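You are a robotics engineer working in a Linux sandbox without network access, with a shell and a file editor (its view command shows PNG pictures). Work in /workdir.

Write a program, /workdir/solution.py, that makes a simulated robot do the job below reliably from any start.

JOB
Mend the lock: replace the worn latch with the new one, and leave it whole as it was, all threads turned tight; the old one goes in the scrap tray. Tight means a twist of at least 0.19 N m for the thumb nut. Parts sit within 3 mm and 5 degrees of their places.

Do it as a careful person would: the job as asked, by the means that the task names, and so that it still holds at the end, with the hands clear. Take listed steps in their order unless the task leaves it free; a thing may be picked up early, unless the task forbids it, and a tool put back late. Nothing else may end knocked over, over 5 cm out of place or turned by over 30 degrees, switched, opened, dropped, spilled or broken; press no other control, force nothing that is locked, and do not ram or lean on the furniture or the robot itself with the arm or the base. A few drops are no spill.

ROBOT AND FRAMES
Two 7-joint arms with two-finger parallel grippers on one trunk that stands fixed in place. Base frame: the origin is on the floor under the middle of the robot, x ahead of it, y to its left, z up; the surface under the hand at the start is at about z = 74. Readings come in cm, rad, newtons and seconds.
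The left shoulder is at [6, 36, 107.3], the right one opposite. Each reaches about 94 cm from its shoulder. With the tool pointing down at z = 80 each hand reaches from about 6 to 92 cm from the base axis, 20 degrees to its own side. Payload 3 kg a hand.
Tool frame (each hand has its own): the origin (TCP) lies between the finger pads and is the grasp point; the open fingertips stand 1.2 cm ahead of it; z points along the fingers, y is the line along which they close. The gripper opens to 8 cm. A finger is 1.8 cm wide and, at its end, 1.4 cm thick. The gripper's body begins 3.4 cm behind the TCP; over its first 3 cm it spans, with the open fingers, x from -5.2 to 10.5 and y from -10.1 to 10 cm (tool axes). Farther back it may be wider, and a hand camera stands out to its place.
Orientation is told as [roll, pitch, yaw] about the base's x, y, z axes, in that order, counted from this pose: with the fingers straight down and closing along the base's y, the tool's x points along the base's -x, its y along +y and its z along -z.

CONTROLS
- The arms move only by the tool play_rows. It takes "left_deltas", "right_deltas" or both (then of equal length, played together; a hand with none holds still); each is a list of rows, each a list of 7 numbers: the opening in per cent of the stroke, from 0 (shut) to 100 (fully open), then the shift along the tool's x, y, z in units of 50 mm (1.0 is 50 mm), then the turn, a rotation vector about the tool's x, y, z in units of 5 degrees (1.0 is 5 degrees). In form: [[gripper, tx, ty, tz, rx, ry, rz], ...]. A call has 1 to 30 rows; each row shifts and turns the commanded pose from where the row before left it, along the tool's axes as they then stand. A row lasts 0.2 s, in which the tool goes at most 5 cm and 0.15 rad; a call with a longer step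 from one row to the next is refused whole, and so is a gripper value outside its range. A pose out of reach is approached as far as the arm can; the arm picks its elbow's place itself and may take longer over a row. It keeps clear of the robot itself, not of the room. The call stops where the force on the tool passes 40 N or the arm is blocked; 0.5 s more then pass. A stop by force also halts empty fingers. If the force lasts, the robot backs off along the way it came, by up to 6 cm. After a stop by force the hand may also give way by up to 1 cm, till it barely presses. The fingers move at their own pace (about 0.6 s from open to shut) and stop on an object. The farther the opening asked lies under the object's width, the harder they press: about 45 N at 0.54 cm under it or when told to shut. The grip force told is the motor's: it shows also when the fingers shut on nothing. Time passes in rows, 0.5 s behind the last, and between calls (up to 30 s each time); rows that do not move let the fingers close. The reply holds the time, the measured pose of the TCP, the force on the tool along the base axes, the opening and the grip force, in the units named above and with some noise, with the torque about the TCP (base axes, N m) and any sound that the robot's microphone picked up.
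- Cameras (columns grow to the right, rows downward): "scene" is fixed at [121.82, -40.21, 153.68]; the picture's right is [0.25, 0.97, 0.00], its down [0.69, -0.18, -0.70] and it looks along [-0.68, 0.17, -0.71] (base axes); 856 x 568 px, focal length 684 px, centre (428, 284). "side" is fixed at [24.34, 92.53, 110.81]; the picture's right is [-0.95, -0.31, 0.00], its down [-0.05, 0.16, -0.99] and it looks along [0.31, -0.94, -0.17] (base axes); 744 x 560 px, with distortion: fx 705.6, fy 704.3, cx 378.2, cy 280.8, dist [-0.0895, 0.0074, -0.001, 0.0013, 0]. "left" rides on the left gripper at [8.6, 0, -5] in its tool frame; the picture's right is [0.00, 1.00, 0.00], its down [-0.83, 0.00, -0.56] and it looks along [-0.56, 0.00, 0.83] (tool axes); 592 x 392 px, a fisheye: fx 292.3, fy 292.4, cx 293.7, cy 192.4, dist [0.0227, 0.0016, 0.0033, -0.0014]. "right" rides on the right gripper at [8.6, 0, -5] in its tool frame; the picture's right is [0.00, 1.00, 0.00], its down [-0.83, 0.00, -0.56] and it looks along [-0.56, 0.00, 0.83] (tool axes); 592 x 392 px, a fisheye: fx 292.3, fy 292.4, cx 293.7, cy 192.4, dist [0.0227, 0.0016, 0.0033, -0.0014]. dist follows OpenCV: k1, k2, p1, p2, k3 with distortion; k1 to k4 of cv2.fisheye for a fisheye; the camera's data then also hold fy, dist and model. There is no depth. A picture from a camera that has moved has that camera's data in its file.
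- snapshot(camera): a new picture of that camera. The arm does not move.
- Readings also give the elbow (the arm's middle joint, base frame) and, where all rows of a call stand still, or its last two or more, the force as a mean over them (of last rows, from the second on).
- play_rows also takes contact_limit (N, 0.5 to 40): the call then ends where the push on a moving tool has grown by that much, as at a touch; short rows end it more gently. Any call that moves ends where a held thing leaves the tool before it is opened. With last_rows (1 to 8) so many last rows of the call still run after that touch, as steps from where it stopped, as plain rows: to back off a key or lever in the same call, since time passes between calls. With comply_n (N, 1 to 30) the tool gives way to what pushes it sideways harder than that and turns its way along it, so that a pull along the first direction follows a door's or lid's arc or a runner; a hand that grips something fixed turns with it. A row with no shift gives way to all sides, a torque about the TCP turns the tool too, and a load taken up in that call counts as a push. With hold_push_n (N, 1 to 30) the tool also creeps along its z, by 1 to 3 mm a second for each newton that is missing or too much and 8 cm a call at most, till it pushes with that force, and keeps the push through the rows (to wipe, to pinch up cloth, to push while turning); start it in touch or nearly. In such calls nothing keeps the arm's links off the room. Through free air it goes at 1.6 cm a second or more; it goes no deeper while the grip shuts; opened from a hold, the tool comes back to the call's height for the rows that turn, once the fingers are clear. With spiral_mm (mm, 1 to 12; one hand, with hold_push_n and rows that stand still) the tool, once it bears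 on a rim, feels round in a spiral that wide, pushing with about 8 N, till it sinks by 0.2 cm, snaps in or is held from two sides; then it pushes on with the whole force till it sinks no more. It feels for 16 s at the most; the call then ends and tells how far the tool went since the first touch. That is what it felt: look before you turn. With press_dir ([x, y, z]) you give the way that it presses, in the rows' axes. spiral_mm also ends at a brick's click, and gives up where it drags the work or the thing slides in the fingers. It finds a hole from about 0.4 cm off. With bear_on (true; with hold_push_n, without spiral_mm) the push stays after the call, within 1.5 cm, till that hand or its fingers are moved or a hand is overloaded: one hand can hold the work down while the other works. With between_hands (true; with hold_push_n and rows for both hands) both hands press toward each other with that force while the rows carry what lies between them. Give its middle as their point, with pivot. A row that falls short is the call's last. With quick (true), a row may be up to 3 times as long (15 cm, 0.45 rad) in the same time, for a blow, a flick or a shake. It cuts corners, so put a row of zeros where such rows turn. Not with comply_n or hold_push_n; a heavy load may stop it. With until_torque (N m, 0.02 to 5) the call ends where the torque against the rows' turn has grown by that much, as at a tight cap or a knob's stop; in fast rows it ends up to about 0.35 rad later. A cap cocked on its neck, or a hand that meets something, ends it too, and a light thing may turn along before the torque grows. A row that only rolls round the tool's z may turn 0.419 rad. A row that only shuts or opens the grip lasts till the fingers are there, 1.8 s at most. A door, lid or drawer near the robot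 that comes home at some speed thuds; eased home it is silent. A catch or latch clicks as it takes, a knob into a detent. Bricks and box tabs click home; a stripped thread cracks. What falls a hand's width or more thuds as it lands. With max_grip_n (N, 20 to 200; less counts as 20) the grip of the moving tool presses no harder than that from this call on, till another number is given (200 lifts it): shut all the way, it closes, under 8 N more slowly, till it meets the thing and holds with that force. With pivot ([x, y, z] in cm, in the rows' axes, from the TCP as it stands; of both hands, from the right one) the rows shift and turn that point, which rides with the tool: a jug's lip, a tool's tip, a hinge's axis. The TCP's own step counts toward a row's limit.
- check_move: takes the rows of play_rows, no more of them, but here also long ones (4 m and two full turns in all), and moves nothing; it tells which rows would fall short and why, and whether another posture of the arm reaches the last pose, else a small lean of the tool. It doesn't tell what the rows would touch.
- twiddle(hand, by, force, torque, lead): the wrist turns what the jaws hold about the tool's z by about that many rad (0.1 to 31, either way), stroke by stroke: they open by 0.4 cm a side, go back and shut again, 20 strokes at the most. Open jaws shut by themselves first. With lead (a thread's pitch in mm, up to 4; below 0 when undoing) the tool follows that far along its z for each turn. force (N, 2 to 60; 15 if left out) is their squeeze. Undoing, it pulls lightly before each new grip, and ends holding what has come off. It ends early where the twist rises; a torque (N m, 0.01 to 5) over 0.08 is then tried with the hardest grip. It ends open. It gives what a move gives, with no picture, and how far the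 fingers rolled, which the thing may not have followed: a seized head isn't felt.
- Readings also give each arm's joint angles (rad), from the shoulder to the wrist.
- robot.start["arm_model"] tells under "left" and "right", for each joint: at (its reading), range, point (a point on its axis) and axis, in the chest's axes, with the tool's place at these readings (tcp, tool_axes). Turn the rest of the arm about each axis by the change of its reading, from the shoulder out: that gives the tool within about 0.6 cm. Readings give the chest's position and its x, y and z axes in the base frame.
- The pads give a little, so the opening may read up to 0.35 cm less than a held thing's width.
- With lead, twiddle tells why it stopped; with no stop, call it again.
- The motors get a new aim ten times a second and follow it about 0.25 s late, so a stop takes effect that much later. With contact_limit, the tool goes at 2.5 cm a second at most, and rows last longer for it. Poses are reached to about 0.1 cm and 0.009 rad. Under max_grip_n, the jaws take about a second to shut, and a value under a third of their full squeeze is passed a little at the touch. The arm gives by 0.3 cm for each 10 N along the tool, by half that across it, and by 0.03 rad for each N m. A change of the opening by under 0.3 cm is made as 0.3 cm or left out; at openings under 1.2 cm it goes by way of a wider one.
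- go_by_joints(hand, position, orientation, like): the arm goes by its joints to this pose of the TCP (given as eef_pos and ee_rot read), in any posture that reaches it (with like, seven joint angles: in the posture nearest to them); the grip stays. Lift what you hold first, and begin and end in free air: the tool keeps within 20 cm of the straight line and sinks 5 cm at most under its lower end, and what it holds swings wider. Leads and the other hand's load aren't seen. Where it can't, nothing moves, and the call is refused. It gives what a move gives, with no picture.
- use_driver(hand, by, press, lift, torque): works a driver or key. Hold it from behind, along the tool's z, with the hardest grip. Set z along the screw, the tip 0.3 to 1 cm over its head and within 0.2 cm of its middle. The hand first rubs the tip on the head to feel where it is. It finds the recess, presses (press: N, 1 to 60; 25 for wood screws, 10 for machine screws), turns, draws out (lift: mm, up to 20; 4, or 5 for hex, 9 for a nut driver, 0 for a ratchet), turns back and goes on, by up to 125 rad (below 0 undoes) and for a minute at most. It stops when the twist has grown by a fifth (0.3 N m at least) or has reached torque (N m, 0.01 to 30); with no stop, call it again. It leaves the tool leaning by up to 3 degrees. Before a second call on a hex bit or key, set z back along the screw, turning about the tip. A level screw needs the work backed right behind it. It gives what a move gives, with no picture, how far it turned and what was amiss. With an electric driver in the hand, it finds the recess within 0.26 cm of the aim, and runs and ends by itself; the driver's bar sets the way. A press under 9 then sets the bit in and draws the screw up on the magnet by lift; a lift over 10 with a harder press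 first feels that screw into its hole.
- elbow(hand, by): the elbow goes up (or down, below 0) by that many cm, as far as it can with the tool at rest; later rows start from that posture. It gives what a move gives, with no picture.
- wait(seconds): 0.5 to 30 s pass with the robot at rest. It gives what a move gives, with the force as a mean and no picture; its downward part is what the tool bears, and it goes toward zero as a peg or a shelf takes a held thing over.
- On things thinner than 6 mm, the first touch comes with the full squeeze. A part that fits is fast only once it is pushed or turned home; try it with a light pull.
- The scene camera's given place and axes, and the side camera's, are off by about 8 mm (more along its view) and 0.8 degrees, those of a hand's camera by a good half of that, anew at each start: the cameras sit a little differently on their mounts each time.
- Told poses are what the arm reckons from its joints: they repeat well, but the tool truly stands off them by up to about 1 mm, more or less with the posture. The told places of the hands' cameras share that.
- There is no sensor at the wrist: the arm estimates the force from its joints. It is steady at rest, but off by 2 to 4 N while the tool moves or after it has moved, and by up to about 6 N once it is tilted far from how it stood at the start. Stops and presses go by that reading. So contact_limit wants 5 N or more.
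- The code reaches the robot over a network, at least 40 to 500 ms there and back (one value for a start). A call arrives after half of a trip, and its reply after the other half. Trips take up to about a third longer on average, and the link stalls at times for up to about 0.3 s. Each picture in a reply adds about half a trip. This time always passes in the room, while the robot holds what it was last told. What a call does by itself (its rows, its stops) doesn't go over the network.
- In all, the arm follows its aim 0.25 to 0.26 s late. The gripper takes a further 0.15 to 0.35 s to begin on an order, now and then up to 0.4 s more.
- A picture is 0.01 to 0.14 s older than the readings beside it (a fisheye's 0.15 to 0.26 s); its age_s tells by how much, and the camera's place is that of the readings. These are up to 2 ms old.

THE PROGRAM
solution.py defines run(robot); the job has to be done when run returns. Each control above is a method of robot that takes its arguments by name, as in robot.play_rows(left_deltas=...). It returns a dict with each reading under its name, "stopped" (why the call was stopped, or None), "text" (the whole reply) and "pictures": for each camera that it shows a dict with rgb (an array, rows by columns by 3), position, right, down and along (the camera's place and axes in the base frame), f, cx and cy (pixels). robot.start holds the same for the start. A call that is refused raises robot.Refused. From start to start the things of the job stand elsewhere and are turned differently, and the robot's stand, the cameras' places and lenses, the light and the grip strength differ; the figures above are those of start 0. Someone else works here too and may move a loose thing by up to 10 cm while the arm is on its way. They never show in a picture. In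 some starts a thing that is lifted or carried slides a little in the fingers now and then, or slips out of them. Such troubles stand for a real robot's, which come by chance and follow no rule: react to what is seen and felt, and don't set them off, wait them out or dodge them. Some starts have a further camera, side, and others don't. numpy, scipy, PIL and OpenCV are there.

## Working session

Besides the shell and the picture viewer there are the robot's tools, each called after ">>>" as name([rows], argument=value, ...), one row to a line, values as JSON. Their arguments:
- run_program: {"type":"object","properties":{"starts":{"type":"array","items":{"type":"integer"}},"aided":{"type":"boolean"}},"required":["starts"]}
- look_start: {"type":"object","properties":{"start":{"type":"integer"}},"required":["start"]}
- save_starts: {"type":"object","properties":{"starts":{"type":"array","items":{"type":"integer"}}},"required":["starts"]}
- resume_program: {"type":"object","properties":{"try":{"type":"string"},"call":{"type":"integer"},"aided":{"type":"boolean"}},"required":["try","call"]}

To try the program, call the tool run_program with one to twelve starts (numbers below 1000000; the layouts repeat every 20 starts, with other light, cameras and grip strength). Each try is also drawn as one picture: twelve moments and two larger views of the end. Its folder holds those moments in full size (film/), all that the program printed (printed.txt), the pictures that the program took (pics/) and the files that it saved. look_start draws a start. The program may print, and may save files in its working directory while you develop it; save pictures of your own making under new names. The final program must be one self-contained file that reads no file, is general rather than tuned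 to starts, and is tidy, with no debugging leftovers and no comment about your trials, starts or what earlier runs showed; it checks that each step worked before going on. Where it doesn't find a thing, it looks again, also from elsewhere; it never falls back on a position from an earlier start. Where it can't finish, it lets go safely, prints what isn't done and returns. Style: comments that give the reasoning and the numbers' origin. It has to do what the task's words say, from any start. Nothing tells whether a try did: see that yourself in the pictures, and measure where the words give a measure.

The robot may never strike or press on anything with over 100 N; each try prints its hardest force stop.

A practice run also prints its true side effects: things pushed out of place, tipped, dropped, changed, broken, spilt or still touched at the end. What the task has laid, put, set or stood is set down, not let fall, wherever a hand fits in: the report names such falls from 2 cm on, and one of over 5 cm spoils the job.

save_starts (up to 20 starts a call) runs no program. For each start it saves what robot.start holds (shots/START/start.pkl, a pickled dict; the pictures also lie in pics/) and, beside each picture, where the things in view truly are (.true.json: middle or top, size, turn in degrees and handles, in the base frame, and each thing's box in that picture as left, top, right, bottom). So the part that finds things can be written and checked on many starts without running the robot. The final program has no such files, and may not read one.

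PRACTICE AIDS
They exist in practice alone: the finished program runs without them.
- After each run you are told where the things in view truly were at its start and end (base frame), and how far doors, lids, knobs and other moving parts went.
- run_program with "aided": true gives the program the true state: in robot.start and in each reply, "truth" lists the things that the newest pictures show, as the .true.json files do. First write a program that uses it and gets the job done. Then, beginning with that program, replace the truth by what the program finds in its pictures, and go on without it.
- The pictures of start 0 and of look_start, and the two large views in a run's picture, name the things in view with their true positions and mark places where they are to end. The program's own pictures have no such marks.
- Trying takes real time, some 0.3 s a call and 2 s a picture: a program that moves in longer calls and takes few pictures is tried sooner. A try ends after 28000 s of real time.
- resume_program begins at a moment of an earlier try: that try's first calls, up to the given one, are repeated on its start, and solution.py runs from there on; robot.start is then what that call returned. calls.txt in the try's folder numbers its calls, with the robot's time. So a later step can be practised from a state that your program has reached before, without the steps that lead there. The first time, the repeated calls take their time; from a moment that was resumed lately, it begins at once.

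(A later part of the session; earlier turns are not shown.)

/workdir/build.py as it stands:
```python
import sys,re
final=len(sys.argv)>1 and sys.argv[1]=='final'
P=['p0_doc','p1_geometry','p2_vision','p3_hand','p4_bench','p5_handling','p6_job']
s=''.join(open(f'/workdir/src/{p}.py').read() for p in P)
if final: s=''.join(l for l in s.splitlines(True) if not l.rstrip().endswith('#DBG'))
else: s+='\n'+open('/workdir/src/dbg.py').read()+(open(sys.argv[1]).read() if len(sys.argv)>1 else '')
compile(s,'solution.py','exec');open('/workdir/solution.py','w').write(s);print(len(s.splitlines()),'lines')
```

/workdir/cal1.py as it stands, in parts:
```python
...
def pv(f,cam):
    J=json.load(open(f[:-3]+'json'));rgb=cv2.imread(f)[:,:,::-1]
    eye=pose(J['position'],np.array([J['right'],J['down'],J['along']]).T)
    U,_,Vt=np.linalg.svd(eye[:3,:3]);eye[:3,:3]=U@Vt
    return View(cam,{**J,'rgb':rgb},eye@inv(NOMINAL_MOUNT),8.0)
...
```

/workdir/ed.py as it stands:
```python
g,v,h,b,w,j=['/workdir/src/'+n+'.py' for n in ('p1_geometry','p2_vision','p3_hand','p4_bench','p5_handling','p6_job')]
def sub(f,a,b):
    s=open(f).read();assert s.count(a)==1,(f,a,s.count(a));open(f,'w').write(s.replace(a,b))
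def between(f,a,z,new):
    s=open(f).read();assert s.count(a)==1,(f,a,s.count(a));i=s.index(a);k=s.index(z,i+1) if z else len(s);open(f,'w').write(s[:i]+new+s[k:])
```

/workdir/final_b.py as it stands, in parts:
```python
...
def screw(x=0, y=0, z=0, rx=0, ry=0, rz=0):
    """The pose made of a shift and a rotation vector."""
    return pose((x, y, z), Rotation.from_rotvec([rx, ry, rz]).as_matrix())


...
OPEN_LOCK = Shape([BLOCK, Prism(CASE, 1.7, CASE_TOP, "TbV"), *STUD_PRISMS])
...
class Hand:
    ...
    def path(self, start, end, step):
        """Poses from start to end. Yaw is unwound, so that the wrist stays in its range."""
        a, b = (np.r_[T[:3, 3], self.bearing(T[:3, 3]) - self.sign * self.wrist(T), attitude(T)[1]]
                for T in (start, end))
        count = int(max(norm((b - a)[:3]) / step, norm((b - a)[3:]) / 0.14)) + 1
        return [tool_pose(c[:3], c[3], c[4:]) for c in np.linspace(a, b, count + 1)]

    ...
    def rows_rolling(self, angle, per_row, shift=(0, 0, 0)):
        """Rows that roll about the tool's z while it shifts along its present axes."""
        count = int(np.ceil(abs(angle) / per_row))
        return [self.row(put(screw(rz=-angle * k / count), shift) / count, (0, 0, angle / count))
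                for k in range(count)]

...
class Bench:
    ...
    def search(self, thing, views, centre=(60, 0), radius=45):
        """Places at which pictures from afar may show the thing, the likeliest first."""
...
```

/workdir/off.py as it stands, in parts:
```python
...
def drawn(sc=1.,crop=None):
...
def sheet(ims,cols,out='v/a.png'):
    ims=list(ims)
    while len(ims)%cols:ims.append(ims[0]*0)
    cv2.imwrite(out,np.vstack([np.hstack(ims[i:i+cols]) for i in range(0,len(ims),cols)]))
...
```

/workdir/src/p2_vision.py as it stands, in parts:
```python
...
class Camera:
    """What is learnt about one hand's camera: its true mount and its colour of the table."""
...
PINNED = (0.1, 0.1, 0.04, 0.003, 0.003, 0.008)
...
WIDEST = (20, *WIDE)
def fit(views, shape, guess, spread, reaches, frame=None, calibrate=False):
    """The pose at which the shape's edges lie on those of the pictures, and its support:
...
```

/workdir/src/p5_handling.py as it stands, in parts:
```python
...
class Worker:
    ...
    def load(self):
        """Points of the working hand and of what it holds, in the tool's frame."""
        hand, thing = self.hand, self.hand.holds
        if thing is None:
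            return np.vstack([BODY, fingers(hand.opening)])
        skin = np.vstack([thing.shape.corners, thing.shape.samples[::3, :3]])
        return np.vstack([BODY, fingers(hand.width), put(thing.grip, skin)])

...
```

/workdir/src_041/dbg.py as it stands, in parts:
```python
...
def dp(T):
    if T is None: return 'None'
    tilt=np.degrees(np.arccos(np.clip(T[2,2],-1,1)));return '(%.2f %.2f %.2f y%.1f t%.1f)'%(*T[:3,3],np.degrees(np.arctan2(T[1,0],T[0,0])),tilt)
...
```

```bash
cd /workdir && python3 - <<'E'
import json,glob,numpy as np,re
for f in sorted(glob.glob('runs/042_start213/pics/*.json')):
    d=json.load(open(f))
    if 'along' in d:
        print(f.split('/')[-1], np.round(d['position'],1), np.round(d['along'],2))
E
ls runs/042_start213/film
```

```text
000_left.json [ 45.   17.9 109.3] [ 0.56  0.   -0.83]
000_right.json [ 46.6 -29.  105.9] [ 0.56  0.   -0.83]
000_scene.json [112.   31.1 145.6] [-0.58 -0.46 -0.68]
000_side.json [ 59.2  79.1 120.7] [-0.1  -0.91 -0.4 ]
003_left.json [ 31.4  18.  111. ] [ 0.56  0.   -0.83]
006_left.json [ 55.4  18.  111. ] [ 0.56  0.   -0.83]
010_right.json [ 31.4 -18.  110.9] [ 0.56  0.   -0.83]
012_right.json [ 55.5 -18.  110.9] [ 0.56  0.   -0.83]
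015_right.json [59.8 -0.8 93.9] [ 0.27 -0.49 -0.83]
017_right.json [ 54.  -18.8  94. ] [ 0.51  0.24 -0.83]
020_right.json [ 58.1 -20.6  93.8] [-0.2   0.52 -0.83]
022_right.json [66.4 -3.4 94. ] [-0.54 -0.17 -0.83]
025_right.json [ 42.9 -18.8 109. ] [ 0.5   0.24 -0.83]
028_right.json [49.6 -6.5 95.1] [ 0.56 -0.06 -0.83]
030_right.json [ 55.4 -16.1  95.1] [ 0.2   0.53 -0.82]
033_right.json [55.9  0.7 91.8] [ 0.17 -0.53 -0.83]
124_right.json [ 33.9 -17.7  83. ] [ 0.46  0.31 -0.83]
134_right.json [ 31.9 -12.9  90.9] [ 0.56 -0.01 -0.83]
136_right.json [ 38.4 -21.8  90.8] [ 0.16  0.54 -0.83]
138_right.json [ 46.4 -14.8  95.2] [ 0.54 -0.13 -0.83]
141_right.json [ 50.9 -24.9  95.1] [ 0.27  0.49 -0.83]
143_right.json [53.5 -8.5 91.7] [ 0.11 -0.55 -0.83]
224_right.json [ 36.2 -22.5  82.8] [ 0.52  0.23 -0.82]
233_right.json [ 35.  -17.4  90.8] [ 0.56 -0.1  -0.82]
235_right.json [ 40.1 -27.2  90.9] [ 0.24  0.51 -0.83]
237_right.json [50.  -9.5 94.9] [ 0.56 -0.09 -0.83]
239_right.json [ 55.2 -19.2  94.8] [ 0.23  0.51 -0.83]
242_right.json [ 54.9 -30.2  90.5] [ 0.47 -0.3  -0.83]
244_right.json [ 55.5 -41.3  90.5] [ 0.42  0.36 -0.83]
247_right.json [ 50.4 -13.2  91.8] [ 0.56  0.   -0.83]
256_right.json [ 53.4 -37.6  86.4] [ 0.56 -0.01 -0.83]
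265_right.json [ 54.5 -30.3  92.2] [ 0.47 -0.31 -0.83]
267_right.json [ 55.2 -41.2  92.2] [ 0.42  0.37 -0.83]
270_right.json [49.4 16.1 91.6] [ 0.55  0.11 -0.83]
272_right.json [57.8  8.9 91.4] [ 0.04  0.56 -0.83]
274_right.json [52.1 -6.6 92.9] [ 0.56 -0.07 -0.83]
276_right.json [ 57.8 -16.1  92.9] [ 0.21  0.52 -0.83]
279_right.json [ 61.2 -17.8  89.6] [ 0.    0.56 -0.83]
291_right.json [59.2  7.9 85.4] [-0.04  0.56 -0.83]
301_right.json [49.7 16.2 91.4] [ 0.55  0.11 -0.83]
303_right.json [58.   8.8 91.5] [ 0.04  0.56 -0.83]
305_right.json [49.7 16.3 91.2] [ 0.55  0.11 -0.83]
307_right.json [58.   9.  91.2] [ 0.04  0.56 -0.83]
309_right.json [30.6 -5.6 90.6] [ 0.55  0.1  -0.83]
311_right.json [ 38.4 -13.   90.7] [ 0.06  0.56 -0.83]
315_right.json [ 33.5 -12.   87.4] [ 0.35  0.44 -0.83]
325_right.json [ 61.3 -17.7  85.8] [-0.    0.57 -0.82]
342_right.json [ 61.3 -17.7  85.8] [-0.    0.57 -0.82]
356_right.json [44.1  1.  82.9] [ 0.    0.57 -0.82]
365_right.json [35.3  8.4 90.8] [ 0.54  0.16 -0.83]
367_right.json [44.2  1.9 90.8] [-0.01  0.56 -0.83]
371_right.json [44.   1.1 87.4] [-0.01  0.56 -0.83]
381_right.json [ 61.3 -17.8  85.6] [-0.    0.56 -0.83]
394_right.json [ 61.3 -17.7  85.7] [-0.01  0.56 -0.83]
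411_right.json [44.1  1.  82.9] [-0.    0.56 -0.83]
421_right.json [35.4  8.4 91.2] [ 0.54  0.16 -0.83]
423_right.json [44.3  1.9 91.3] [-0.01  0.56 -0.83]
426_right.json [44.3  0.9 87.5] [-0.    0.56 -0.83]
438_right.json [ 61.3 -17.6  85.8] [-0.    0.56 -0.83]
449_right.json [52.3 -6.6 93. ] [ 0.56 -0.07 -0.83]
451_right.json [ 57.8 -16.1  93. ] [ 0.22  0.52 -0.83]
453_right.json [ 54.4 -30.3  92. ] [ 0.47 -0.31 -0.83]
456_right.json [ 55.2 -41.2  92.1] [ 0.43  0.37 -0.83]
459_right.json [ 53.4 -37.4  89. ] [ 0.56 -0.   -0.83]
468_right.json [ 50.3 -13.1  87.7] [ 0.57  0.01 -0.82]
478_right.json [50.  -9.5 95.1] [ 0.56 -0.09 -0.83]
480_right.json [ 55.3 -19.1  95.2] [ 0.23  0.51 -0.83]
483_right.json [ 31.8 -12.9  90.8] [ 0.56 -0.   -0.83]
485_right.json [ 38.4 -21.7  90.9] [ 0.16  0.54 -0.83]
488_right.json [ 34.  -18.   87.4] [ 0.45  0.33 -0.83]
497_right.json [65.6 -2.2 87.5] [-0.45 -0.34 -0.82]
578_right.json [ 35.1 -17.4  90.7] [ 0.56 -0.1  -0.83]
580_right.json [ 40.1 -27.3  90.9] [ 0.25  0.51 -0.83]
583_right.json [ 36.3 -22.8  87.1] [ 0.5   0.25 -0.83]
594_right.json [ 62.8 -12.7  87.8] [-0.49 -0.28 -0.83]
00_0s.png
01_53s.png
02_95s.png
03_121s.png
04_170s.png
05_238s.png
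06_328s.png
07_466s.png
08_642s.png
09_755s.png
10_892s.png
11_1020s.png
```

```bash
cd /workdir && sed -n 470,506p runs/042_start1234/calls.txt | tr '\n' ';'; cat > solution.py <<'E'
import numpy as np
def run(robot):
    for axis in (1,3):
      for sh in (0.05,0.1,0.15,0.2,0.3,0.5,1.0,2.0,4.0):
        for rows in ([[100,0,0,0,0,0,np.degrees(0.39)/5]],):
            r=[float(x) for x in rows[0]]; r[axis]=sh/5
            try:
                robot.play_rows(right_deltas=[r]); print(axis,sh,'ok')
                robot.play_rows(right_deltas=[[100,0,0,0,0,0,-r[6]]])
                r2=[100,0,0,0,0,0,0]; r2[axis]=-r[axis]
                robot.play_rows(right_deltas=[r2])
            except robot.Refused as e: print(axis,sh,e)
E
```

```text
470 974.5 s play_rows;471 975.6 s play_rows;472 977.1 s play_rows;473 979.0 s play_rows;474 980.3 s play_rows;475 981.4 s play_rows;476 982.5 s play_rows;477 983.6 s play_rows;478 984.7 s play_rows;479 986.2 s play_rows;480 990.2 s play_rows;481 991.7 s play_rows;482 993.3 s play_rows;483 994.8 s play_rows;484 996.3 s play_rows;485 999.4 s play_rows;486 1001.1 s play_rows;487 1002.3 s play_rows;488 1004.0 s play_rows;489 1006.9 s play_rows;490 1007.3 s snapshot;491 1011.2 s play_rows;492 1011.7 s snapshot;493 1013.5 s play_rows;494 1016.3 s play_rows;495 1016.6 s snapshot;496 1018.3 s play_rows;497 1019.8 s play_rows;498 1021.0 s play_rows;499 1022.1 s play_rows;500 1025.6 s play_rows;501 1026.7 s play_rows;502 1027.9 s play_rows;503 1029.0 s play_rows;504 1030.4 s play_rows;505 1032.9 s play_rows;506 1039.5 s play_rows;
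```

>>> run_program(starts=[0])

```text
start 0: the program ran to its end; ended at 18 s after 30 calls; force stops 0; side effects: none; picture: runs/043_start0/film.png
truly, at the start (base frame, cm): new latch middle [52.2, -5.3, 74.8], turned 44.0 degrees; lock cover middle [64.0, -21.0, 79.0], turned -90.0 degrees; thumb nut middle [63.6, -17.6, 79.2], turned -90.0 degrees; thumb nut middle [60.2, -27.0, 79.2], turned -90.0 degrees; worn latch middle [66.2, -17.8, 77.0], turned -90.0 degrees; lock scrap top [86.0, -8.7, 74.4], turned -100.0 degrees; cover rest middle [67.0, -45.5, 74.6], turned -90.0 degrees; leaflet middle [88.0, -41.2, 87.3], turned -95.0 degrees
truly, at the end (base frame, cm): new latch middle [52.2, -5.3, 74.8], turned 44.0 degrees; lock cover middle [64.0, -21.0, 79.0], turned -90.0 degrees; thumb nut middle [63.6, -17.6, 79.2], turned -90.0 degrees; thumb nut middle [60.2, -27.0, 79.2], turned -90.0 degrees; worn latch middle [66.2, -17.8, 77.0], turned -90.0 degrees; lock scrap top [86.0, -8.7, 74.4], turned -100.0 degrees; cover rest middle [67.0, -45.5, 74.6], turned -90.0 degrees; leaflet middle [88.0, -41.2, 87.3], turned -95.0 degrees
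1 0.05 ok
1 0.1 ok
1 0.15 ok
1 0.2 row 1 steps farther than a row can; nothing moved
1 0.3 row 1 steps farther than a row can; nothing moved
1 0.5 row 1 steps farther than a row can; nothing moved
1 1.0 row 1 steps farther than a row can; nothing moved
1 2.0 row 1 steps farther than a row can; nothing moved
1 4.0 row 1 steps farther than a row can; nothing moved
3 0.05 ok
3 0.1 ok
3 0.15 ok
3 0.2 row 1 steps farther than a row can; nothing moved
3 0.3 row 1 steps farther than a row can; nothing moved
3 0.5 row 1 steps farther than a row can; nothing moved
3 1.0 row 1 steps farther than a row can; nothing moved
3 2.0 row 1 steps farther than a row can; nothing moved
3 4.0 row 1 steps farther than a row can; nothing moved
```

```bash
cd /workdir && python3 - <<'E'
from ed import *
sub(h,'''        """Rows that roll about the tool's z while it shifts along its present axes."""
        count = int(np.ceil(abs(angle) / per_row))
''','''        """Rows that roll about the tool's z while it shifts along its present axes. A row
        counts as a mere roll, and may turn fast, only while it shifts by 1.5 mm at most."""
        count = int(max(abs(angle) / per_row, norm(shift) / 0.14)) + 1
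''')
sub(h,'''        count = int(max(norm((b - a)[:3]) / step, norm((b - a)[3:]) / 0.14)) + 1
''','''        count = int(max(norm((b - a)[:3]) / step, (abs(b - a)[3] + norm((b - a)[4:])) / 0.14)) + 1
''')
E
python3 build.py final
python3 - <<'E'
from PIL import Image
ns=[315,325,342,371,381,394,426,438,449]
ims=[Image.open(f'/workdir/runs/042_start213/pics/{n:03d}_right.png').convert('RGB') for n in ns]
W,H=ims[0].size
m=Image.new('RGB',(W*3,H*3))
for i,im in enumerate(ims): m.paste(im,((i%3)*W,(i//3)*H))
m.save('/workdir/v/a.png')
E
```

```text
1789 lines
```

View /workdir/v/a.png

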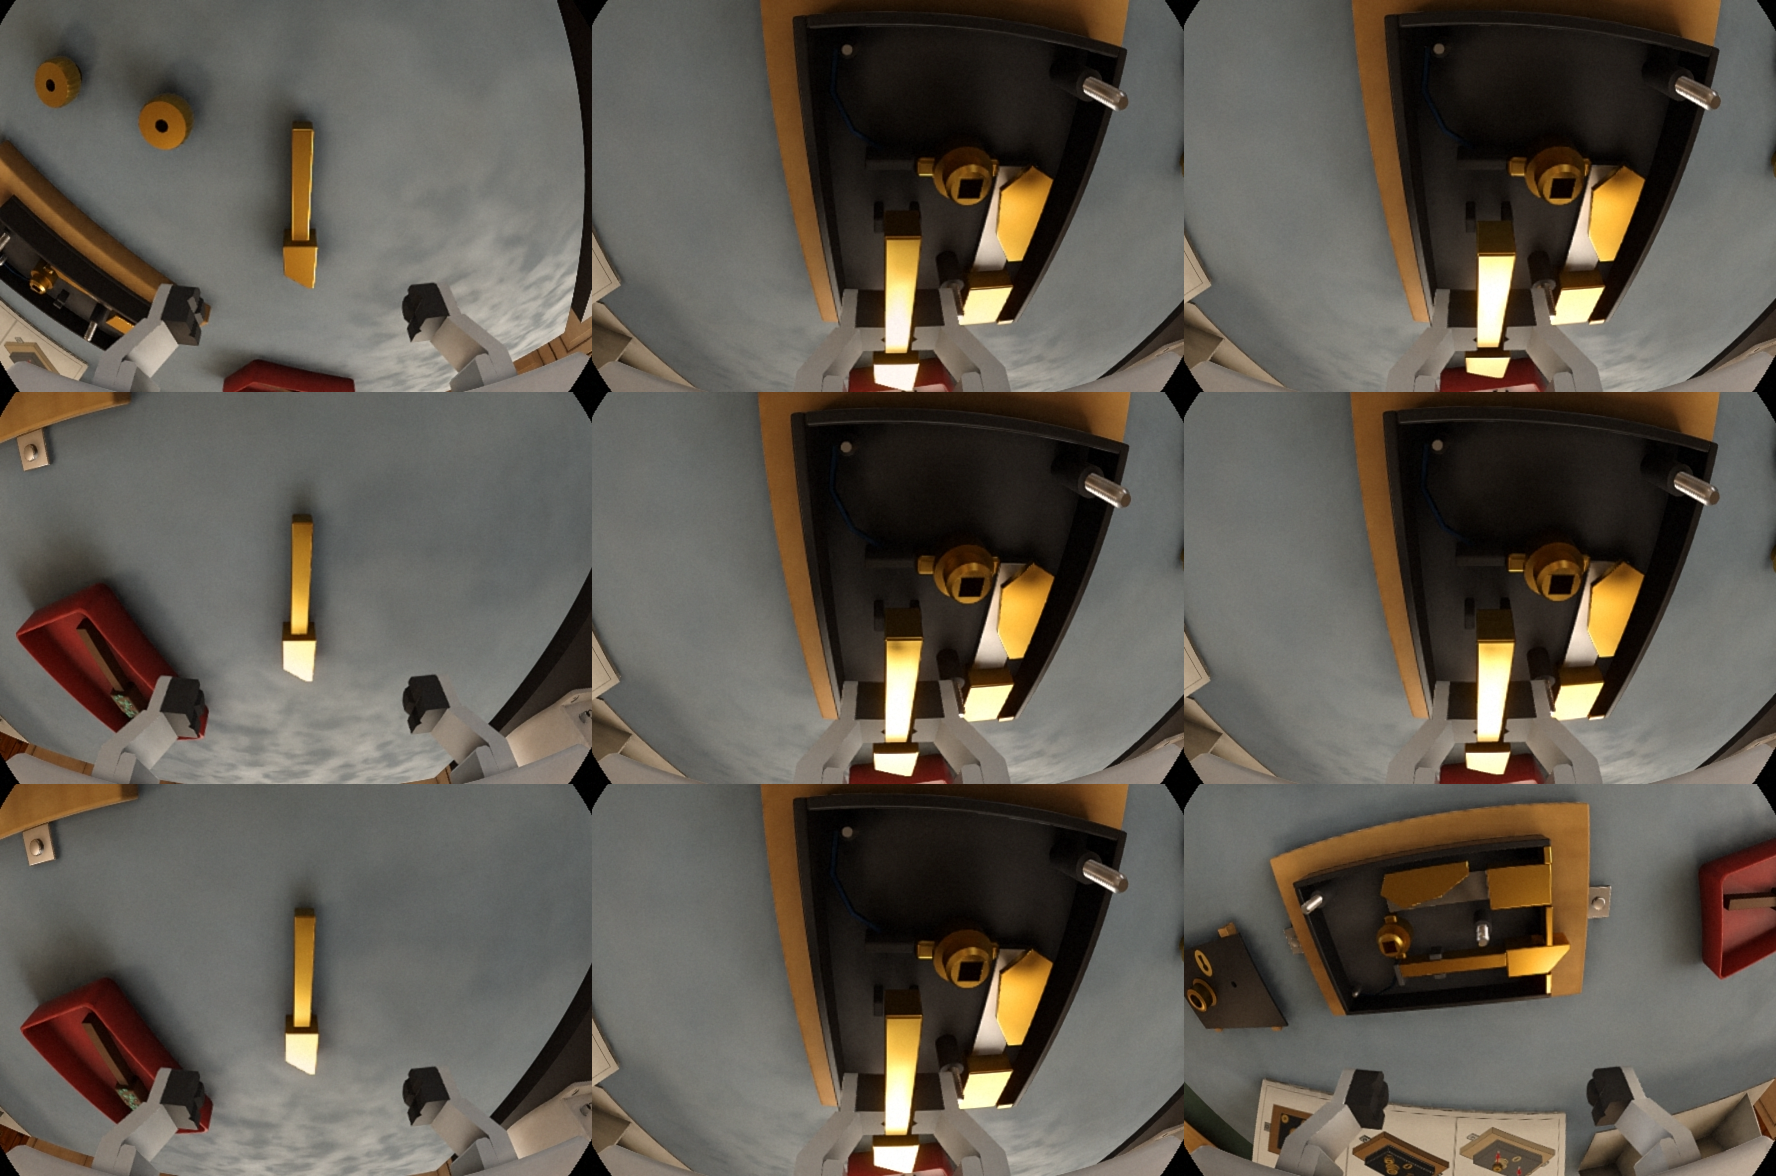

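```bash
cd /workdir && python3 build.py
```

```text
1840 lines
```

>>> run_program(starts=[218,213,217,1234])

```text
start 218: the program ran to its end; ended at 1213 s after 562 calls; force stops 0; side effects: none; picture: runs/044_start218/film.png
truly, at the start (base frame, cm): new latch middle [36.2, 1.8, 74.8], turned 162.0 degrees; lock cover middle [59.0, -11.0, 79.0], turned -90.0 degrees; thumb nut middle [58.6, -7.6, 79.2], turned -90.0 degrees; thumb nut middle [55.2, -17.0, 79.2], turned -90.0 degrees; worn latch middle [61.2, -7.8, 77.0], turned -90.0 degrees; lock scrap top [61.4, 25.1, 74.4], turned 155.0 degrees; scrap tray middle [61.4, 25.1, 75.5], turned 155.0 degrees; cover rest middle [62.0, -35.5, 74.6], turned -90.0 degrees; leaflet middle [86.8, -27.5, 87.3], turned -97.0 degrees
truly, at the end (base frame, cm): new latch middle [61.2, -7.8, 77.0], turned -90.0 degrees; lock cover middle [59.1, -11.0, 79.0], turned -90.0 degrees; thumb nut middle [58.6, -7.6, 79.2], turned 49.0 degrees; thumb nut middle [55.2, -17.0, 79.2], turned 34.0 degrees; worn latch middle [61.5, 25.0, 75.2], turned -25.0 degrees; lock scrap top [61.4, 25.1, 74.4], turned 155.0 degrees; oat flaker middle [56.0, -87.2, 101.8], turned 0.0 degrees; cover rest middle [62.0, -35.5, 74.6], turned -90.0 degrees
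The lock is mended.

start 213: the program ran to its end; ended at 939 s after 561 calls; force stops 0; side effects: none; picture: runs/044_start213/film.png
truly, at the start (base frame, cm): new latch middle [39.7, -4.2, 74.8], turned -129.0 degrees; lock cover middle [59.0, -11.0, 79.0], turned -90.0 degrees; thumb nut middle [58.6, -7.6, 79.2], turned -90.0 degrees; thumb nut middle [55.2, -17.0, 79.2], turned -90.0 degrees; worn latch middle [61.2, -7.8, 77.0], turned -90.0 degrees; lock scrap top [58.5, 18.0, 74.4], turned 109.0 degrees; cover rest middle [62.0, -35.5, 74.6], turned -90.0 degrees; scrap tray middle [58.5, 18.0, 75.5], turned 109.0 degrees; leaflet middle [91.9, -22.2, 87.3], turned -103.0 degrees
truly, at the end (base frame, cm): new latch middle [61.2, -7.8, 77.0], turned -89.0 degrees; lock cover middle [59.1, -11.0, 79.0], turned -90.0 degrees; thumb nut middle [58.6, -7.6, 79.2], turned 96.0 degrees; thumb nut middle [55.2, -17.0, 79.2], turned 53.0 degrees; worn latch middle [58.7, 18.0, 75.2], turned -86.0 degrees; lock scrap top [58.5, 18.0, 74.4], turned 109.0 degrees; oat flaker middle [56.0, -87.2, 101.8], turned 0.0 degrees; cover rest middle [62.0, -35.5, 74.6], turned -90.0 degrees
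Trouble: the thumb nut slipped out of the fingers.
Trouble: the cover slipped out of the fingers.
Trouble: the thumb nut gave the fingers no hold.
The lock is mended.

start 217: the program ran to its end; ended at 1152 s after 537 calls; force stops 0; side effects: none; picture: runs/044_start217/film.png
truly, at the start (base frame, cm): new latch middle [55.3, 10.0, 74.8], turned -107.0 degrees; lock cover middle [59.0, -11.0, 79.0], turned -90.0 degrees; thumb nut middle [58.6, -7.6, 79.2], turned -90.0 degrees; thumb nut middle [55.2, -17.0, 79.2], turned -90.0 degrees; worn latch middle [61.2, -7.8, 77.0], turned -90.0 degrees; lock scrap top [73.5, 15.7, 74.4], turned -68.0 degrees; scrap tray middle [73.5, 15.7, 75.5], turned -68.0 degrees; cover rest middle [62.0, -35.5, 74.6], turned -90.0 degrees; leaflet middle [88.5, -22.8, 87.3], turned -75.0 degrees
truly, at the end (base frame, cm): new latch middle [61.2, -7.8, 77.0], turned -90.0 degrees; lock cover middle [59.0, -11.0, 79.0], turned -90.0 degrees; thumb nut middle [58.6, -7.6, 79.2], turned 109.0 degrees; thumb nut middle [55.2, -17.0, 79.2], turned 35.0 degrees; worn latch middle [74.2, 16.2, 75.2], turned -97.0 degrees; lock scrap top [73.5, 15.7, 74.4], turned -68.0 degrees; oat flaker middle [56.0, -87.3, 101.8], turned 0.0 degrees; cover rest middle [62.0, -35.5, 74.6], turned -90.0 degrees
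Trouble: the thumb nut slipped out of the fingers.
The lock is mended.

start 1234: the program ran to its end; ended at 1221 s after 600 calls; force stops 0; side effects: none; picture: runs/044_start1234/film.png
truly, at the start (base frame, cm): new latch middle [46.4, 5.9, 74.8], turned -18.0 degrees; lock cover middle [69.0, -11.0, 79.0], turned -90.0 degrees; thumb nut middle [68.6, -7.6, 79.2], turned -90.0 degrees; thumb nut middle [65.2, -17.0, 79.2], turned -90.0 degrees; worn latch middle [71.2, -7.8, 77.0], turned -90.0 degrees; lock scrap top [75.5, 23.5, 74.4], turned 121.0 degrees; scrap tray middle [75.5, 23.5, 75.5], turned 121.0 degrees; cover rest middle [72.0, -35.5, 74.6], turned -90.0 degrees; leaflet middle [90.8, -26.0, 87.3], turned -87.0 degrees
truly, at the end (base frame, cm): new latch middle [71.2, -7.8, 77.0], turned -90.0 degrees; lock cover middle [69.0, -11.0, 79.0], turned -90.0 degrees; thumb nut middle [68.6, -7.6, 79.2], turned -51.0 degrees; thumb nut middle [65.2, -17.0, 79.2], turned 29.0 degrees; worn latch middle [76.2, 23.8, 75.2], turned -88.0 degrees; lock scrap top [75.5, 23.5, 74.4], turned 121.0 degrees; oat flaker middle [66.0, -87.3, 101.8], turned 0.0 degrees
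Trouble: the new latch sits askew in the fingers.
Trouble: the place for the new latch is taken.
The lock is mended.
```

```bash
cd /workdir; for s in 218 213 217 1234; do echo == $s; grep -h -E "calibrated|work in|TROUBLE|nut height" runs/044_start$s/log.txt | cut -c1-170; done
```

```text
== 218
  50.9 calibrated right (58.99 -11.03 74.00 y0.2 t0.1) [0.9, 0.9, 0.9, 0.9, 0.9, 0.9, 0.9, 0.63, 0.63, 0.63, 0.63, 0.63, 0.63, 0.63] [0.78 -0.56 -0.38 | 0.3 0.4 0.1]
 557.3 calibrated left (58.99 -11.04 74.00 y0.1 t0.1) [0.89, 0.89, 0.89, 0.89, 0.89, 0.89, 0.89] [-0.60 -0.11 0.39 | 0.3 -0.1 0.4]
 686.7    work in 1.212 [0.042, -0.036]
 693.3    work in 0.752 [-0.01, -0.03]
 698.7    work in 0.731 [0.0, -0.01]
 714.3    work in 0.137 [-0.003, 0.034]
 779.9    work in 0.054 [0.022, -0.003]
 837.0    work in 0.6 [-0.025, 0.017]
1000.0 nut height -0.051
1042.0    work in 1.249 [-0.058, -0.025]
1048.3    work in 0.6 [-0.06, 0.02]
1208.5 nut height -0.037
== 213
  41.3 calibrated right (59.02 -10.89 74.00 y0.0 t0.0) [0.92, 0.92, 0.92, 0.92, 0.92, 0.92, 0.92, 0.63, 0.63, 0.63, 0.63, 0.63, 0.63, 0.63] [-0.51 -0.39 -0.55 | -0.1 0.6 
 179.7 TROUBLE the thumb nut slipped out of the fingers
 486.7    work in 0.034 [0.018, 0.023]
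 526.8 TROUBLE the cover slipped out of the fingers
 574.9    work in 0.06 [-0.044, -0.003]
 619.1    work in 0.591 [-0.068, 0.023]
 742.7 nut height -0.01
 762.3 TROUBLE the thumb nut gave the fingers no hold
 809.5    work in 0.642 [-0.052, 0.034]
 935.1 nut height 0.001
== 217
  50.1 calibrated right (59.00 -10.99 74.00 y-0.0 t0.1) [0.91, 0.91, 0.91, 0.91, 0.91, 0.91, 0.91, 0.61, 0.61, 0.61, 0.61, 0.61, 0.61, 0.61] [0.20 -0.10 -0.95 | 0.0 0.0 0
 217.9 TROUBLE the thumb nut slipped out of the fingers
 551.1 calibrated left (58.98 -11.08 74.00 y-0.0 t0.1) [0.76, 0.76, 0.76, 0.76, 0.76, 0.76, 0.76] [0.15 0.20 0.41 | 0.0 -0.1 0.0]
 671.6    work in -0.041 [0.029, 0.015]
 729.0    work in -0.011 [0.029, 0.086]
 783.5    work in 0.61 [-0.034, 0.001]
 948.6 nut height -0.054
 988.0    work in 0.56 [-0.06, -0.014]
1147.3 nut height -0.059
== 1234
  49.2 calibrated right (69.00 -11.02 74.00 y0.1 t0.1) [0.91, 0.92, 0.91, 0.91, 0.91, 0.92, 0.92, 0.62, 0.62, 0.62, 0.62, 0.62, 0.62, 0.62] [-0.06 -0.04 -0.33 | -0.2 0.4 
 556.7 calibrated left (69.04 -11.00 74.00 y0.1 t0.0) [0.87, 0.87, 0.87, 0.87, 0.87, 0.87, 0.87] [0.18 -0.22 -0.57 | 0.4 0.5 0.6]
 666.2 TROUBLE the new latch sits askew in the fingers
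 672.0 TROUBLE in let_go the place for the new latch is taken
 748.5    work in 0.195 [0.04, -0.008]
 809.5    work in 0.037 [-0.036, 0.019]
 860.3    work in 0.611 [-0.008, -0.038]
1028.2 nut height -0.052
1066.0    work in 0.623 [0.058, -0.149]
1215.7 nut height -0.058
```

```bash
cd /workdir && grep -h -E "work in" runs/03[4-9]*/log.txt runs/040*/log.txt | awk '{printf "%.1f ", $4} END {print ""}' | fold -w 200; grep -c "does not go into" runs/*/printed.txt | grep -v ":0"
```

```text
0.1 -0.0 0.6 0.7 1.3 0.1 0.1 0.6 0.6 0.0 -0.0 0.6 0.6 1.6 0.1 0.0 0.6 1.3 0.6 0.1 -0.0 0.7 0.7 1.2 0.1 -0.0 0.6 0.6 2.1 1.1 0.3 0.1 0.6 0.6 1.2 -0.0 0.0 0.6 1.3 0.6 0.1 -0.0 0.7 0.7 0.1 0.0 0.6 1.3 0.
6 0.1 1.9 1.8 1.8 1.8 1.8 1.8 0.0 0.5 0.6 0.0 -0.0 0.7 0.6 -0.0 0.0 0.6 0.5 0.0 0.0 0.6 0.5 1.2 0.1 0.0 0.7 0.7 1.2 0.0 0.0 0.6 0.6 1.2 -0.0 0.0 0.7 0.6 -0.0 0.0 0.6 0.6 
runs/017_start7/printed.txt:1
runs/023_start48/printed.txt:1
runs/024_start101/printed.txt:1
runs/031_start142/printed.txt:1
runs/039_start199/printed.txt:1
runs/042_start213/printed.txt:2
```

```bash
cd /workdir && cat cal1.py | head -40; cat cal3.py; cat src/dbg.py; grep -n -B14 "calibrated left" runs/044_start217/log.txt | cut -c1-200
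```

```text
from off2 import *
import json
def pv(f,cam):
    J=json.load(open(f[:-3]+'json'));rgb=cv2.imread(f)[:,:,::-1]
    eye=pose(J['position'],np.array([J['right'],J['down'],J['along']]).T)
    U,_,Vt=np.linalg.svd(eye[:3,:3]);eye[:3,:3]=U@Vt
    return View(cam,{**J,'rgb':rgb},eye@inv(NOMINAL_MOUNT),8.0)
if __name__=='__main__':
    d=sys.argv[1];f=sorted(glob.glob(f'runs/{d}/pics/*right.png'));cam=Camera()
    V=[pv(x,cam) for x in f[1:8]]
    for v in V: print(dp(v.tool),attitude(v.tool))
    B=Bench();lock=B.lock
    r=B.search(lock,V[:2]);print([(round(m,2),dp(T)) for m,T in r[:4]])
    lock.pose=r[0][1];views=V[2:]
    guess=fit(views[-1:],lock.shape,lock.pose,ON_A_LEVEL,WIDE)[0];print(dp(guess))
    fits=[]
    for guess,shift in itertools.product([guess,guess@screw(rz=np.pi)],[np.zeros(3),*0.5*np.eye(3),*-0.5*np.eye(3)]):
        cam.mount=NOMINAL_MOUNT@screw(*shift)
        T,s=fit(views,lock.shape,guess,ON_A_LEVEL,(20,*WIDE),calibrate=True);print(dp(T),round(s,2),dd(inv(NOMINAL_MOUNT)@cam.mount));fits.append((s,fit.last))
    fit.last=max(fits,key=lambda x:x[0])[1];sheet(drawn(1.5,(560,520)),3)
from cal1 import *
import re
M00=NOMINAL_MOUNT
class Rb:
    start=pickle.load(open(glob.glob('shots/*/start.pkl')[0],'rb'))
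def pv2(f,cam):
    J=json.load(open(f[:-3]+'json'));rgb=cv2.imread(f)[:,:,::-1]
    eye=pose(J['position'],np.array([J['right'],J['down'],J['along']]).T)
    U,_,Vt=np.linalg.svd(eye[:3,:3]);eye[:3,:3]=U@Vt
    return View(cam,{**J,'rgb':rgb},eye@inv(M00),8.0)
def dbg(*a):
    if a[0]=='calibrated': print('  ',*a,flush=True)
R=np.random.default_rng(int(sys.argv[1]));sig=float(sys.argv[2])
for d in sys.argv[3:]:
    if len(glob.glob(f'{d}/pics/*left.png'))<8 or '218' in d: continue
    print(d);J=Job(Rb)
    for h in (J.right,J.left):
        f=sorted(glob.glob(f'{d}/pics/*{h.side}.png'))
        NOMINAL_MOUNT=M00@screw(*R.normal(0,sig,3),*R.normal(0,sig*.015,3));h.camera.mount=NOMINAL_MOUNT
        V=[pv2(x,h.camera) for x in f[1:8]];J.hand=h
        if h is J.right: J.note_place(J.bench.lock,V[:2])
        else: J.bench.lock.shape=OPEN_LOCK
        it=iter(V[2:]);J.look_from=lambda T:next(it);J.vantage=lambda T:T
        try:J.calibrate()
        except Trouble as e: print('FAIL',e)
import pickle as _pk, time as _tm, traceback as _tb
_LOG=[];_LOOKS=[];_T={'t':0}
def dbg(*a):
    with open('log.txt','a') as f: f.write('%6.1f '%_T['t']+' '.join(str(np.round(x,3).tolist()) if isinstance(x,(np.ndarray,np.floating,float)) else str(x) for x in a)+'\n')
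def dp(T):
    if T is None: return 'None'
    tilt=np.degrees(np.arccos(np.clip(T[2,2],-1,1)));return '(%.2f %.2f %.2f y%.1f t%.1f)'%(*T[:3,3],np.degrees(np.arctan2(T[1,0],T[0,0])),tilt)
def dbg_play(h,rows,options):
    L=h.latest;_T['t']=L['time_s'];s=h.side;_T['n']=_T.get('n',0)+1
    snd=[l for l in L['text'].split('\n') if not l.startswith(('left','right','chest','time','stopped'))]
    dbg('  #%d'%_T['n'],s[0],len(rows),options or '',L[s+'_eef_pos'],L[s+'_ee_rot'],'F',L.get(s+'_force'),'tz',L[s+'_ft_torque'][2],'w',L[s+'_grip_width'],L[s+'_gripper_force'],'el',L[s+'_elbow'][2],'j',L[s+'_joint angles'][2],L[s+'_joint angles'][6],('STOP '+L['stopped'][:110]) if L['stopped'] else '',' '.join(snd)[:150])
def dbg_look(h,reply):
    _T['n']=_T.get('n',0)+1
    p=reply['pictures'][h.side];k=len(_LOOKS);_LOOKS.append(1)
    _pk.dump(dict(side=h.side,tool=h.pose,width=h.width,mount=h.camera.mount,table=h.camera.table_colour,truth=reply.get('truth'),pic={**p,'rgb':cv2.imencode('.png',p['rgb'])[1]}),open('look%03d.pk'%k,'wb'))
    dbg('  #%d'%_T['n'],'LOOK',k,*['%s%s y%s t%s'%(t['name'][:5],t['centre'],t['yaw']+90,t.get('tilt')) for t in reply.get('truth') or [] if 'centre' in t and 'yaw' in t and any(n in t['name'] for n in ('latch','nut','cover','tray'))])
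def dbg_chart(b):
    r=b.relief().vacant(.5);im=np.dstack([b.bare*120,~r*160,(b.tall>0)*255]).astype(np.uint8)
    cv2.imwrite('chart.png',cv2.resize(im[::-1,::-1],None,fx=2,fy=2,interpolation=cv2.INTER_NEAREST))
    dbg('chart',*[t.name+dp(t.pose) for t in b.things])
_run=run
def run(robot):
    try:_run(robot)
    except Exception:
        dbg(_tb.format_exc());print(_tb.format_exc()[-700:])
def dd(D): return '[%.2f %.2f %.2f | %.1f %.1f %.1f]'%(*D[:3,3],*np.degrees(Rotation.from_matrix(D[:3,:3]).as_rotvec()))
276- 513.7    expected worn latch (61.20 -7.90 76.21 y0.0 t0.0) 0.762
277- 513.7    flat (61.20 -7.90 76.21 y0.0 t0.0) 0.762
278- 513.7 plan worn latch (61.20 -7.90 76.21 y0.0 t0.0) cost 1.337 left [-0.00 -1.40 1.45 | 0.0 0.0 -90.0] stop None
279- 521.8   #240 r 20  [39.82, -49.78, 106.16] [-0.004, -0.001, 0.0] F [-2.0, 0.3, -0.1] tz 0.08 w 8.0 0.0 el 137.1 j -0.48 -0.122  
280- 528.8   #241 l 26  [55.48, -7.37, 89.03] [0.0, -0.004, 0.775] F [-1.2, -0.5, -0.7] tz 0.02 w 8.0 0.0 el 129.9 j 0.234 1.602  
281- 528.8   #242 LOOK 34
282- 533.5   #243 l 15  [55.64, -14.75, 89.04] [-0.005, 0.0, -0.723] F [-0.5, 0.4, 0.0] tz 0.07 w 8.0 0.0 el 125.2 j 0.475 0.283  
283- 533.5   #244 LOOK 35
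284- 538.3   #245 l 15  [62.97, -14.05, 89.06] [-0.002, 0.003, -2.227] F [-0.5, 0.3, -0.9] tz -0.01 w 8.0 0.2 el 119.11 j 0.651 -1.251  
285- 538.3   #246 LOOK 36
286- 544.2   #247 l 21  [61.77, -6.85, 88.94] [0.004, 0.004, 2.559] F [-1.5, 0.2, 0.1] tz 0.07 w 8.0 0.1 el 121.9 j 0.927 -2.653  
287- 544.2   #248 LOOK 37
288- 551.1   #249 l 26  [51.46, -4.33, 104.04] [0.0, -0.002, -0.724] F [-0.4, 0.1, -1.0] tz -0.02 w 8.0 0.1 el 136.2 j 0.684 0.124  
289- 551.1   #250 LOOK 38
290: 551.1 calibrated left (58.98 -11.08 74.00 y-0.0 t0.1) [0.76, 0.76, 0.76, 0.76, 0.76, 0.76, 0.76] [0.15 0.20 0.41 | 0.0 -0.1 0.0]
```

```bash
cd /workdir && for f in runs/0[2-4]*/log.txt; do grep -h "calibrated left" $f | sed "s|^|$(basename $(dirname $f)) |" ; done | python3 -c "
import sys,re
for l in sys.stdin:
    m=re.search(r'\) \[([0-9., ]+)\]',l)
    if m:
        v=max(map(float,m.group(1).split(',')))
        print(l.split()[0],v,end='; ')
"
```

```text
020_start40 0.85; 022_start41 0.88; 022_start43 0.83; 022_start46 0.91; 022_start50 0.82; 022_start51 0.82; 022_start52 0.88; 023_start41 0.55; 023_start41 0.56; 023_start41 0.86; 023_start43 0.83; 023_start46 0.91; 023_start48 0.79; 023_start50 0.81; 023_start51 0.83; 023_start52 0.88; 025_start101 0.91; 025_start102 0.9; 025_start104 0.82; 026_start110 0.84; 026_start111 0.87; 026_start112 0.93; 026_start113 0.87; 026_start114 0.85; 027_start112 0.91; 027_start114 0.84; 027_start115 0.91; 027_start116 0.85; 027_start117 0.92; 028_start116 0.85; 028_start117 0.92; 028_start118 0.84; 028_start119 0.89; 028_start121 0.85; 028_start123 0.87; 029_start119 0.9; 029_start124 0.79; 029_start126 0.86; 029_start127 0.85; 030_start130 0.88; 030_start131 0.9; 030_start132 0.84; 030_start134 0.88; 030_start135 0.87; 030_start136 0.81; 030_start137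 0.79; 030_start138 0.9; 030_start139 0.87; 030_start141 0.88; 031_start142 0.85; 031_start143 0.89; 031_start144 0.87; 031_start146 0.89; 032_start150 0.9; 032_start151 0.85; 032_start152 0.87; 032_start154 0.84; 033_start161 0.89; 033_start163 0.93; 033_start172 0.89; 033_start173 0.92; 034_start173 0.91; 034_start175 0.91; 034_start176 0.91; 034_start177 0.92; 034_start179 0.91; 036_start176 0.91; 036_start179 0.91; 037_start179 0.91; 038_start150 0.9; 038_start152 0.77; 038_start181 0.84; 038_start182 0.83; 038_start183 0.91; 039_start184 0.9; 039_start186 0.87; 039_start194 0.91; 039_start199 0.83; 039_start41 0.89; 040_start190 0.9; 040_start191 0.86; 040_start192 0.9; 044_start1234 0.87; 044_start217 0.76; 044_start218 0.89; 
```

```bash
cd /workdir && cat off2.py | head -40; cat > cal4.py <<'E'
from cal1 import *
d=sys.argv[1];cam=Camera()
f=sorted(glob.glob(f'runs/{d}/pics/*left.png'))
V=[pv(x,cam) for x in f[1:8]]
lock=screw(*map(float,sys.argv[2:4]),74)
T,s=fit(V[2:],OPEN_LOCK,lock,PINNED,WIDEST,calibrate=True);print(dp(T),s)
sheet(drawn(1.5,(560,520)),3)
E
python3 cal4.py 044_start217 59 -11
```

```text
from off import *
import glob,re
for p in ('p3_hand','p4_bench','p5_handling','p6_job'): exec(open(f'/workdir/src/{p}.py').read())
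exec(''.join(l for l in open('/workdir/src/dbg.py').read().split('def dbg_play')[0].splitlines(True)[4:]))
def dd(D): return '[%.2f %.2f %.2f | %.1f %.1f %.1f]'%(*D[:3,3],*np.degrees(Rotation.from_matrix(D[:3,:3]).as_rotvec()))
def dbg(*a): print('      ',*[np.round(x,2) if isinstance(x,(float,np.ndarray)) else x for x in a])
def tr(v,name): return [(t['centre'],t['yaw']+90,t.get('tilt')) for t in v.truth if name in t['name']]
(58.99 -11.08 74.00 y-0.0 t0.0) 0.7576271186440678
```

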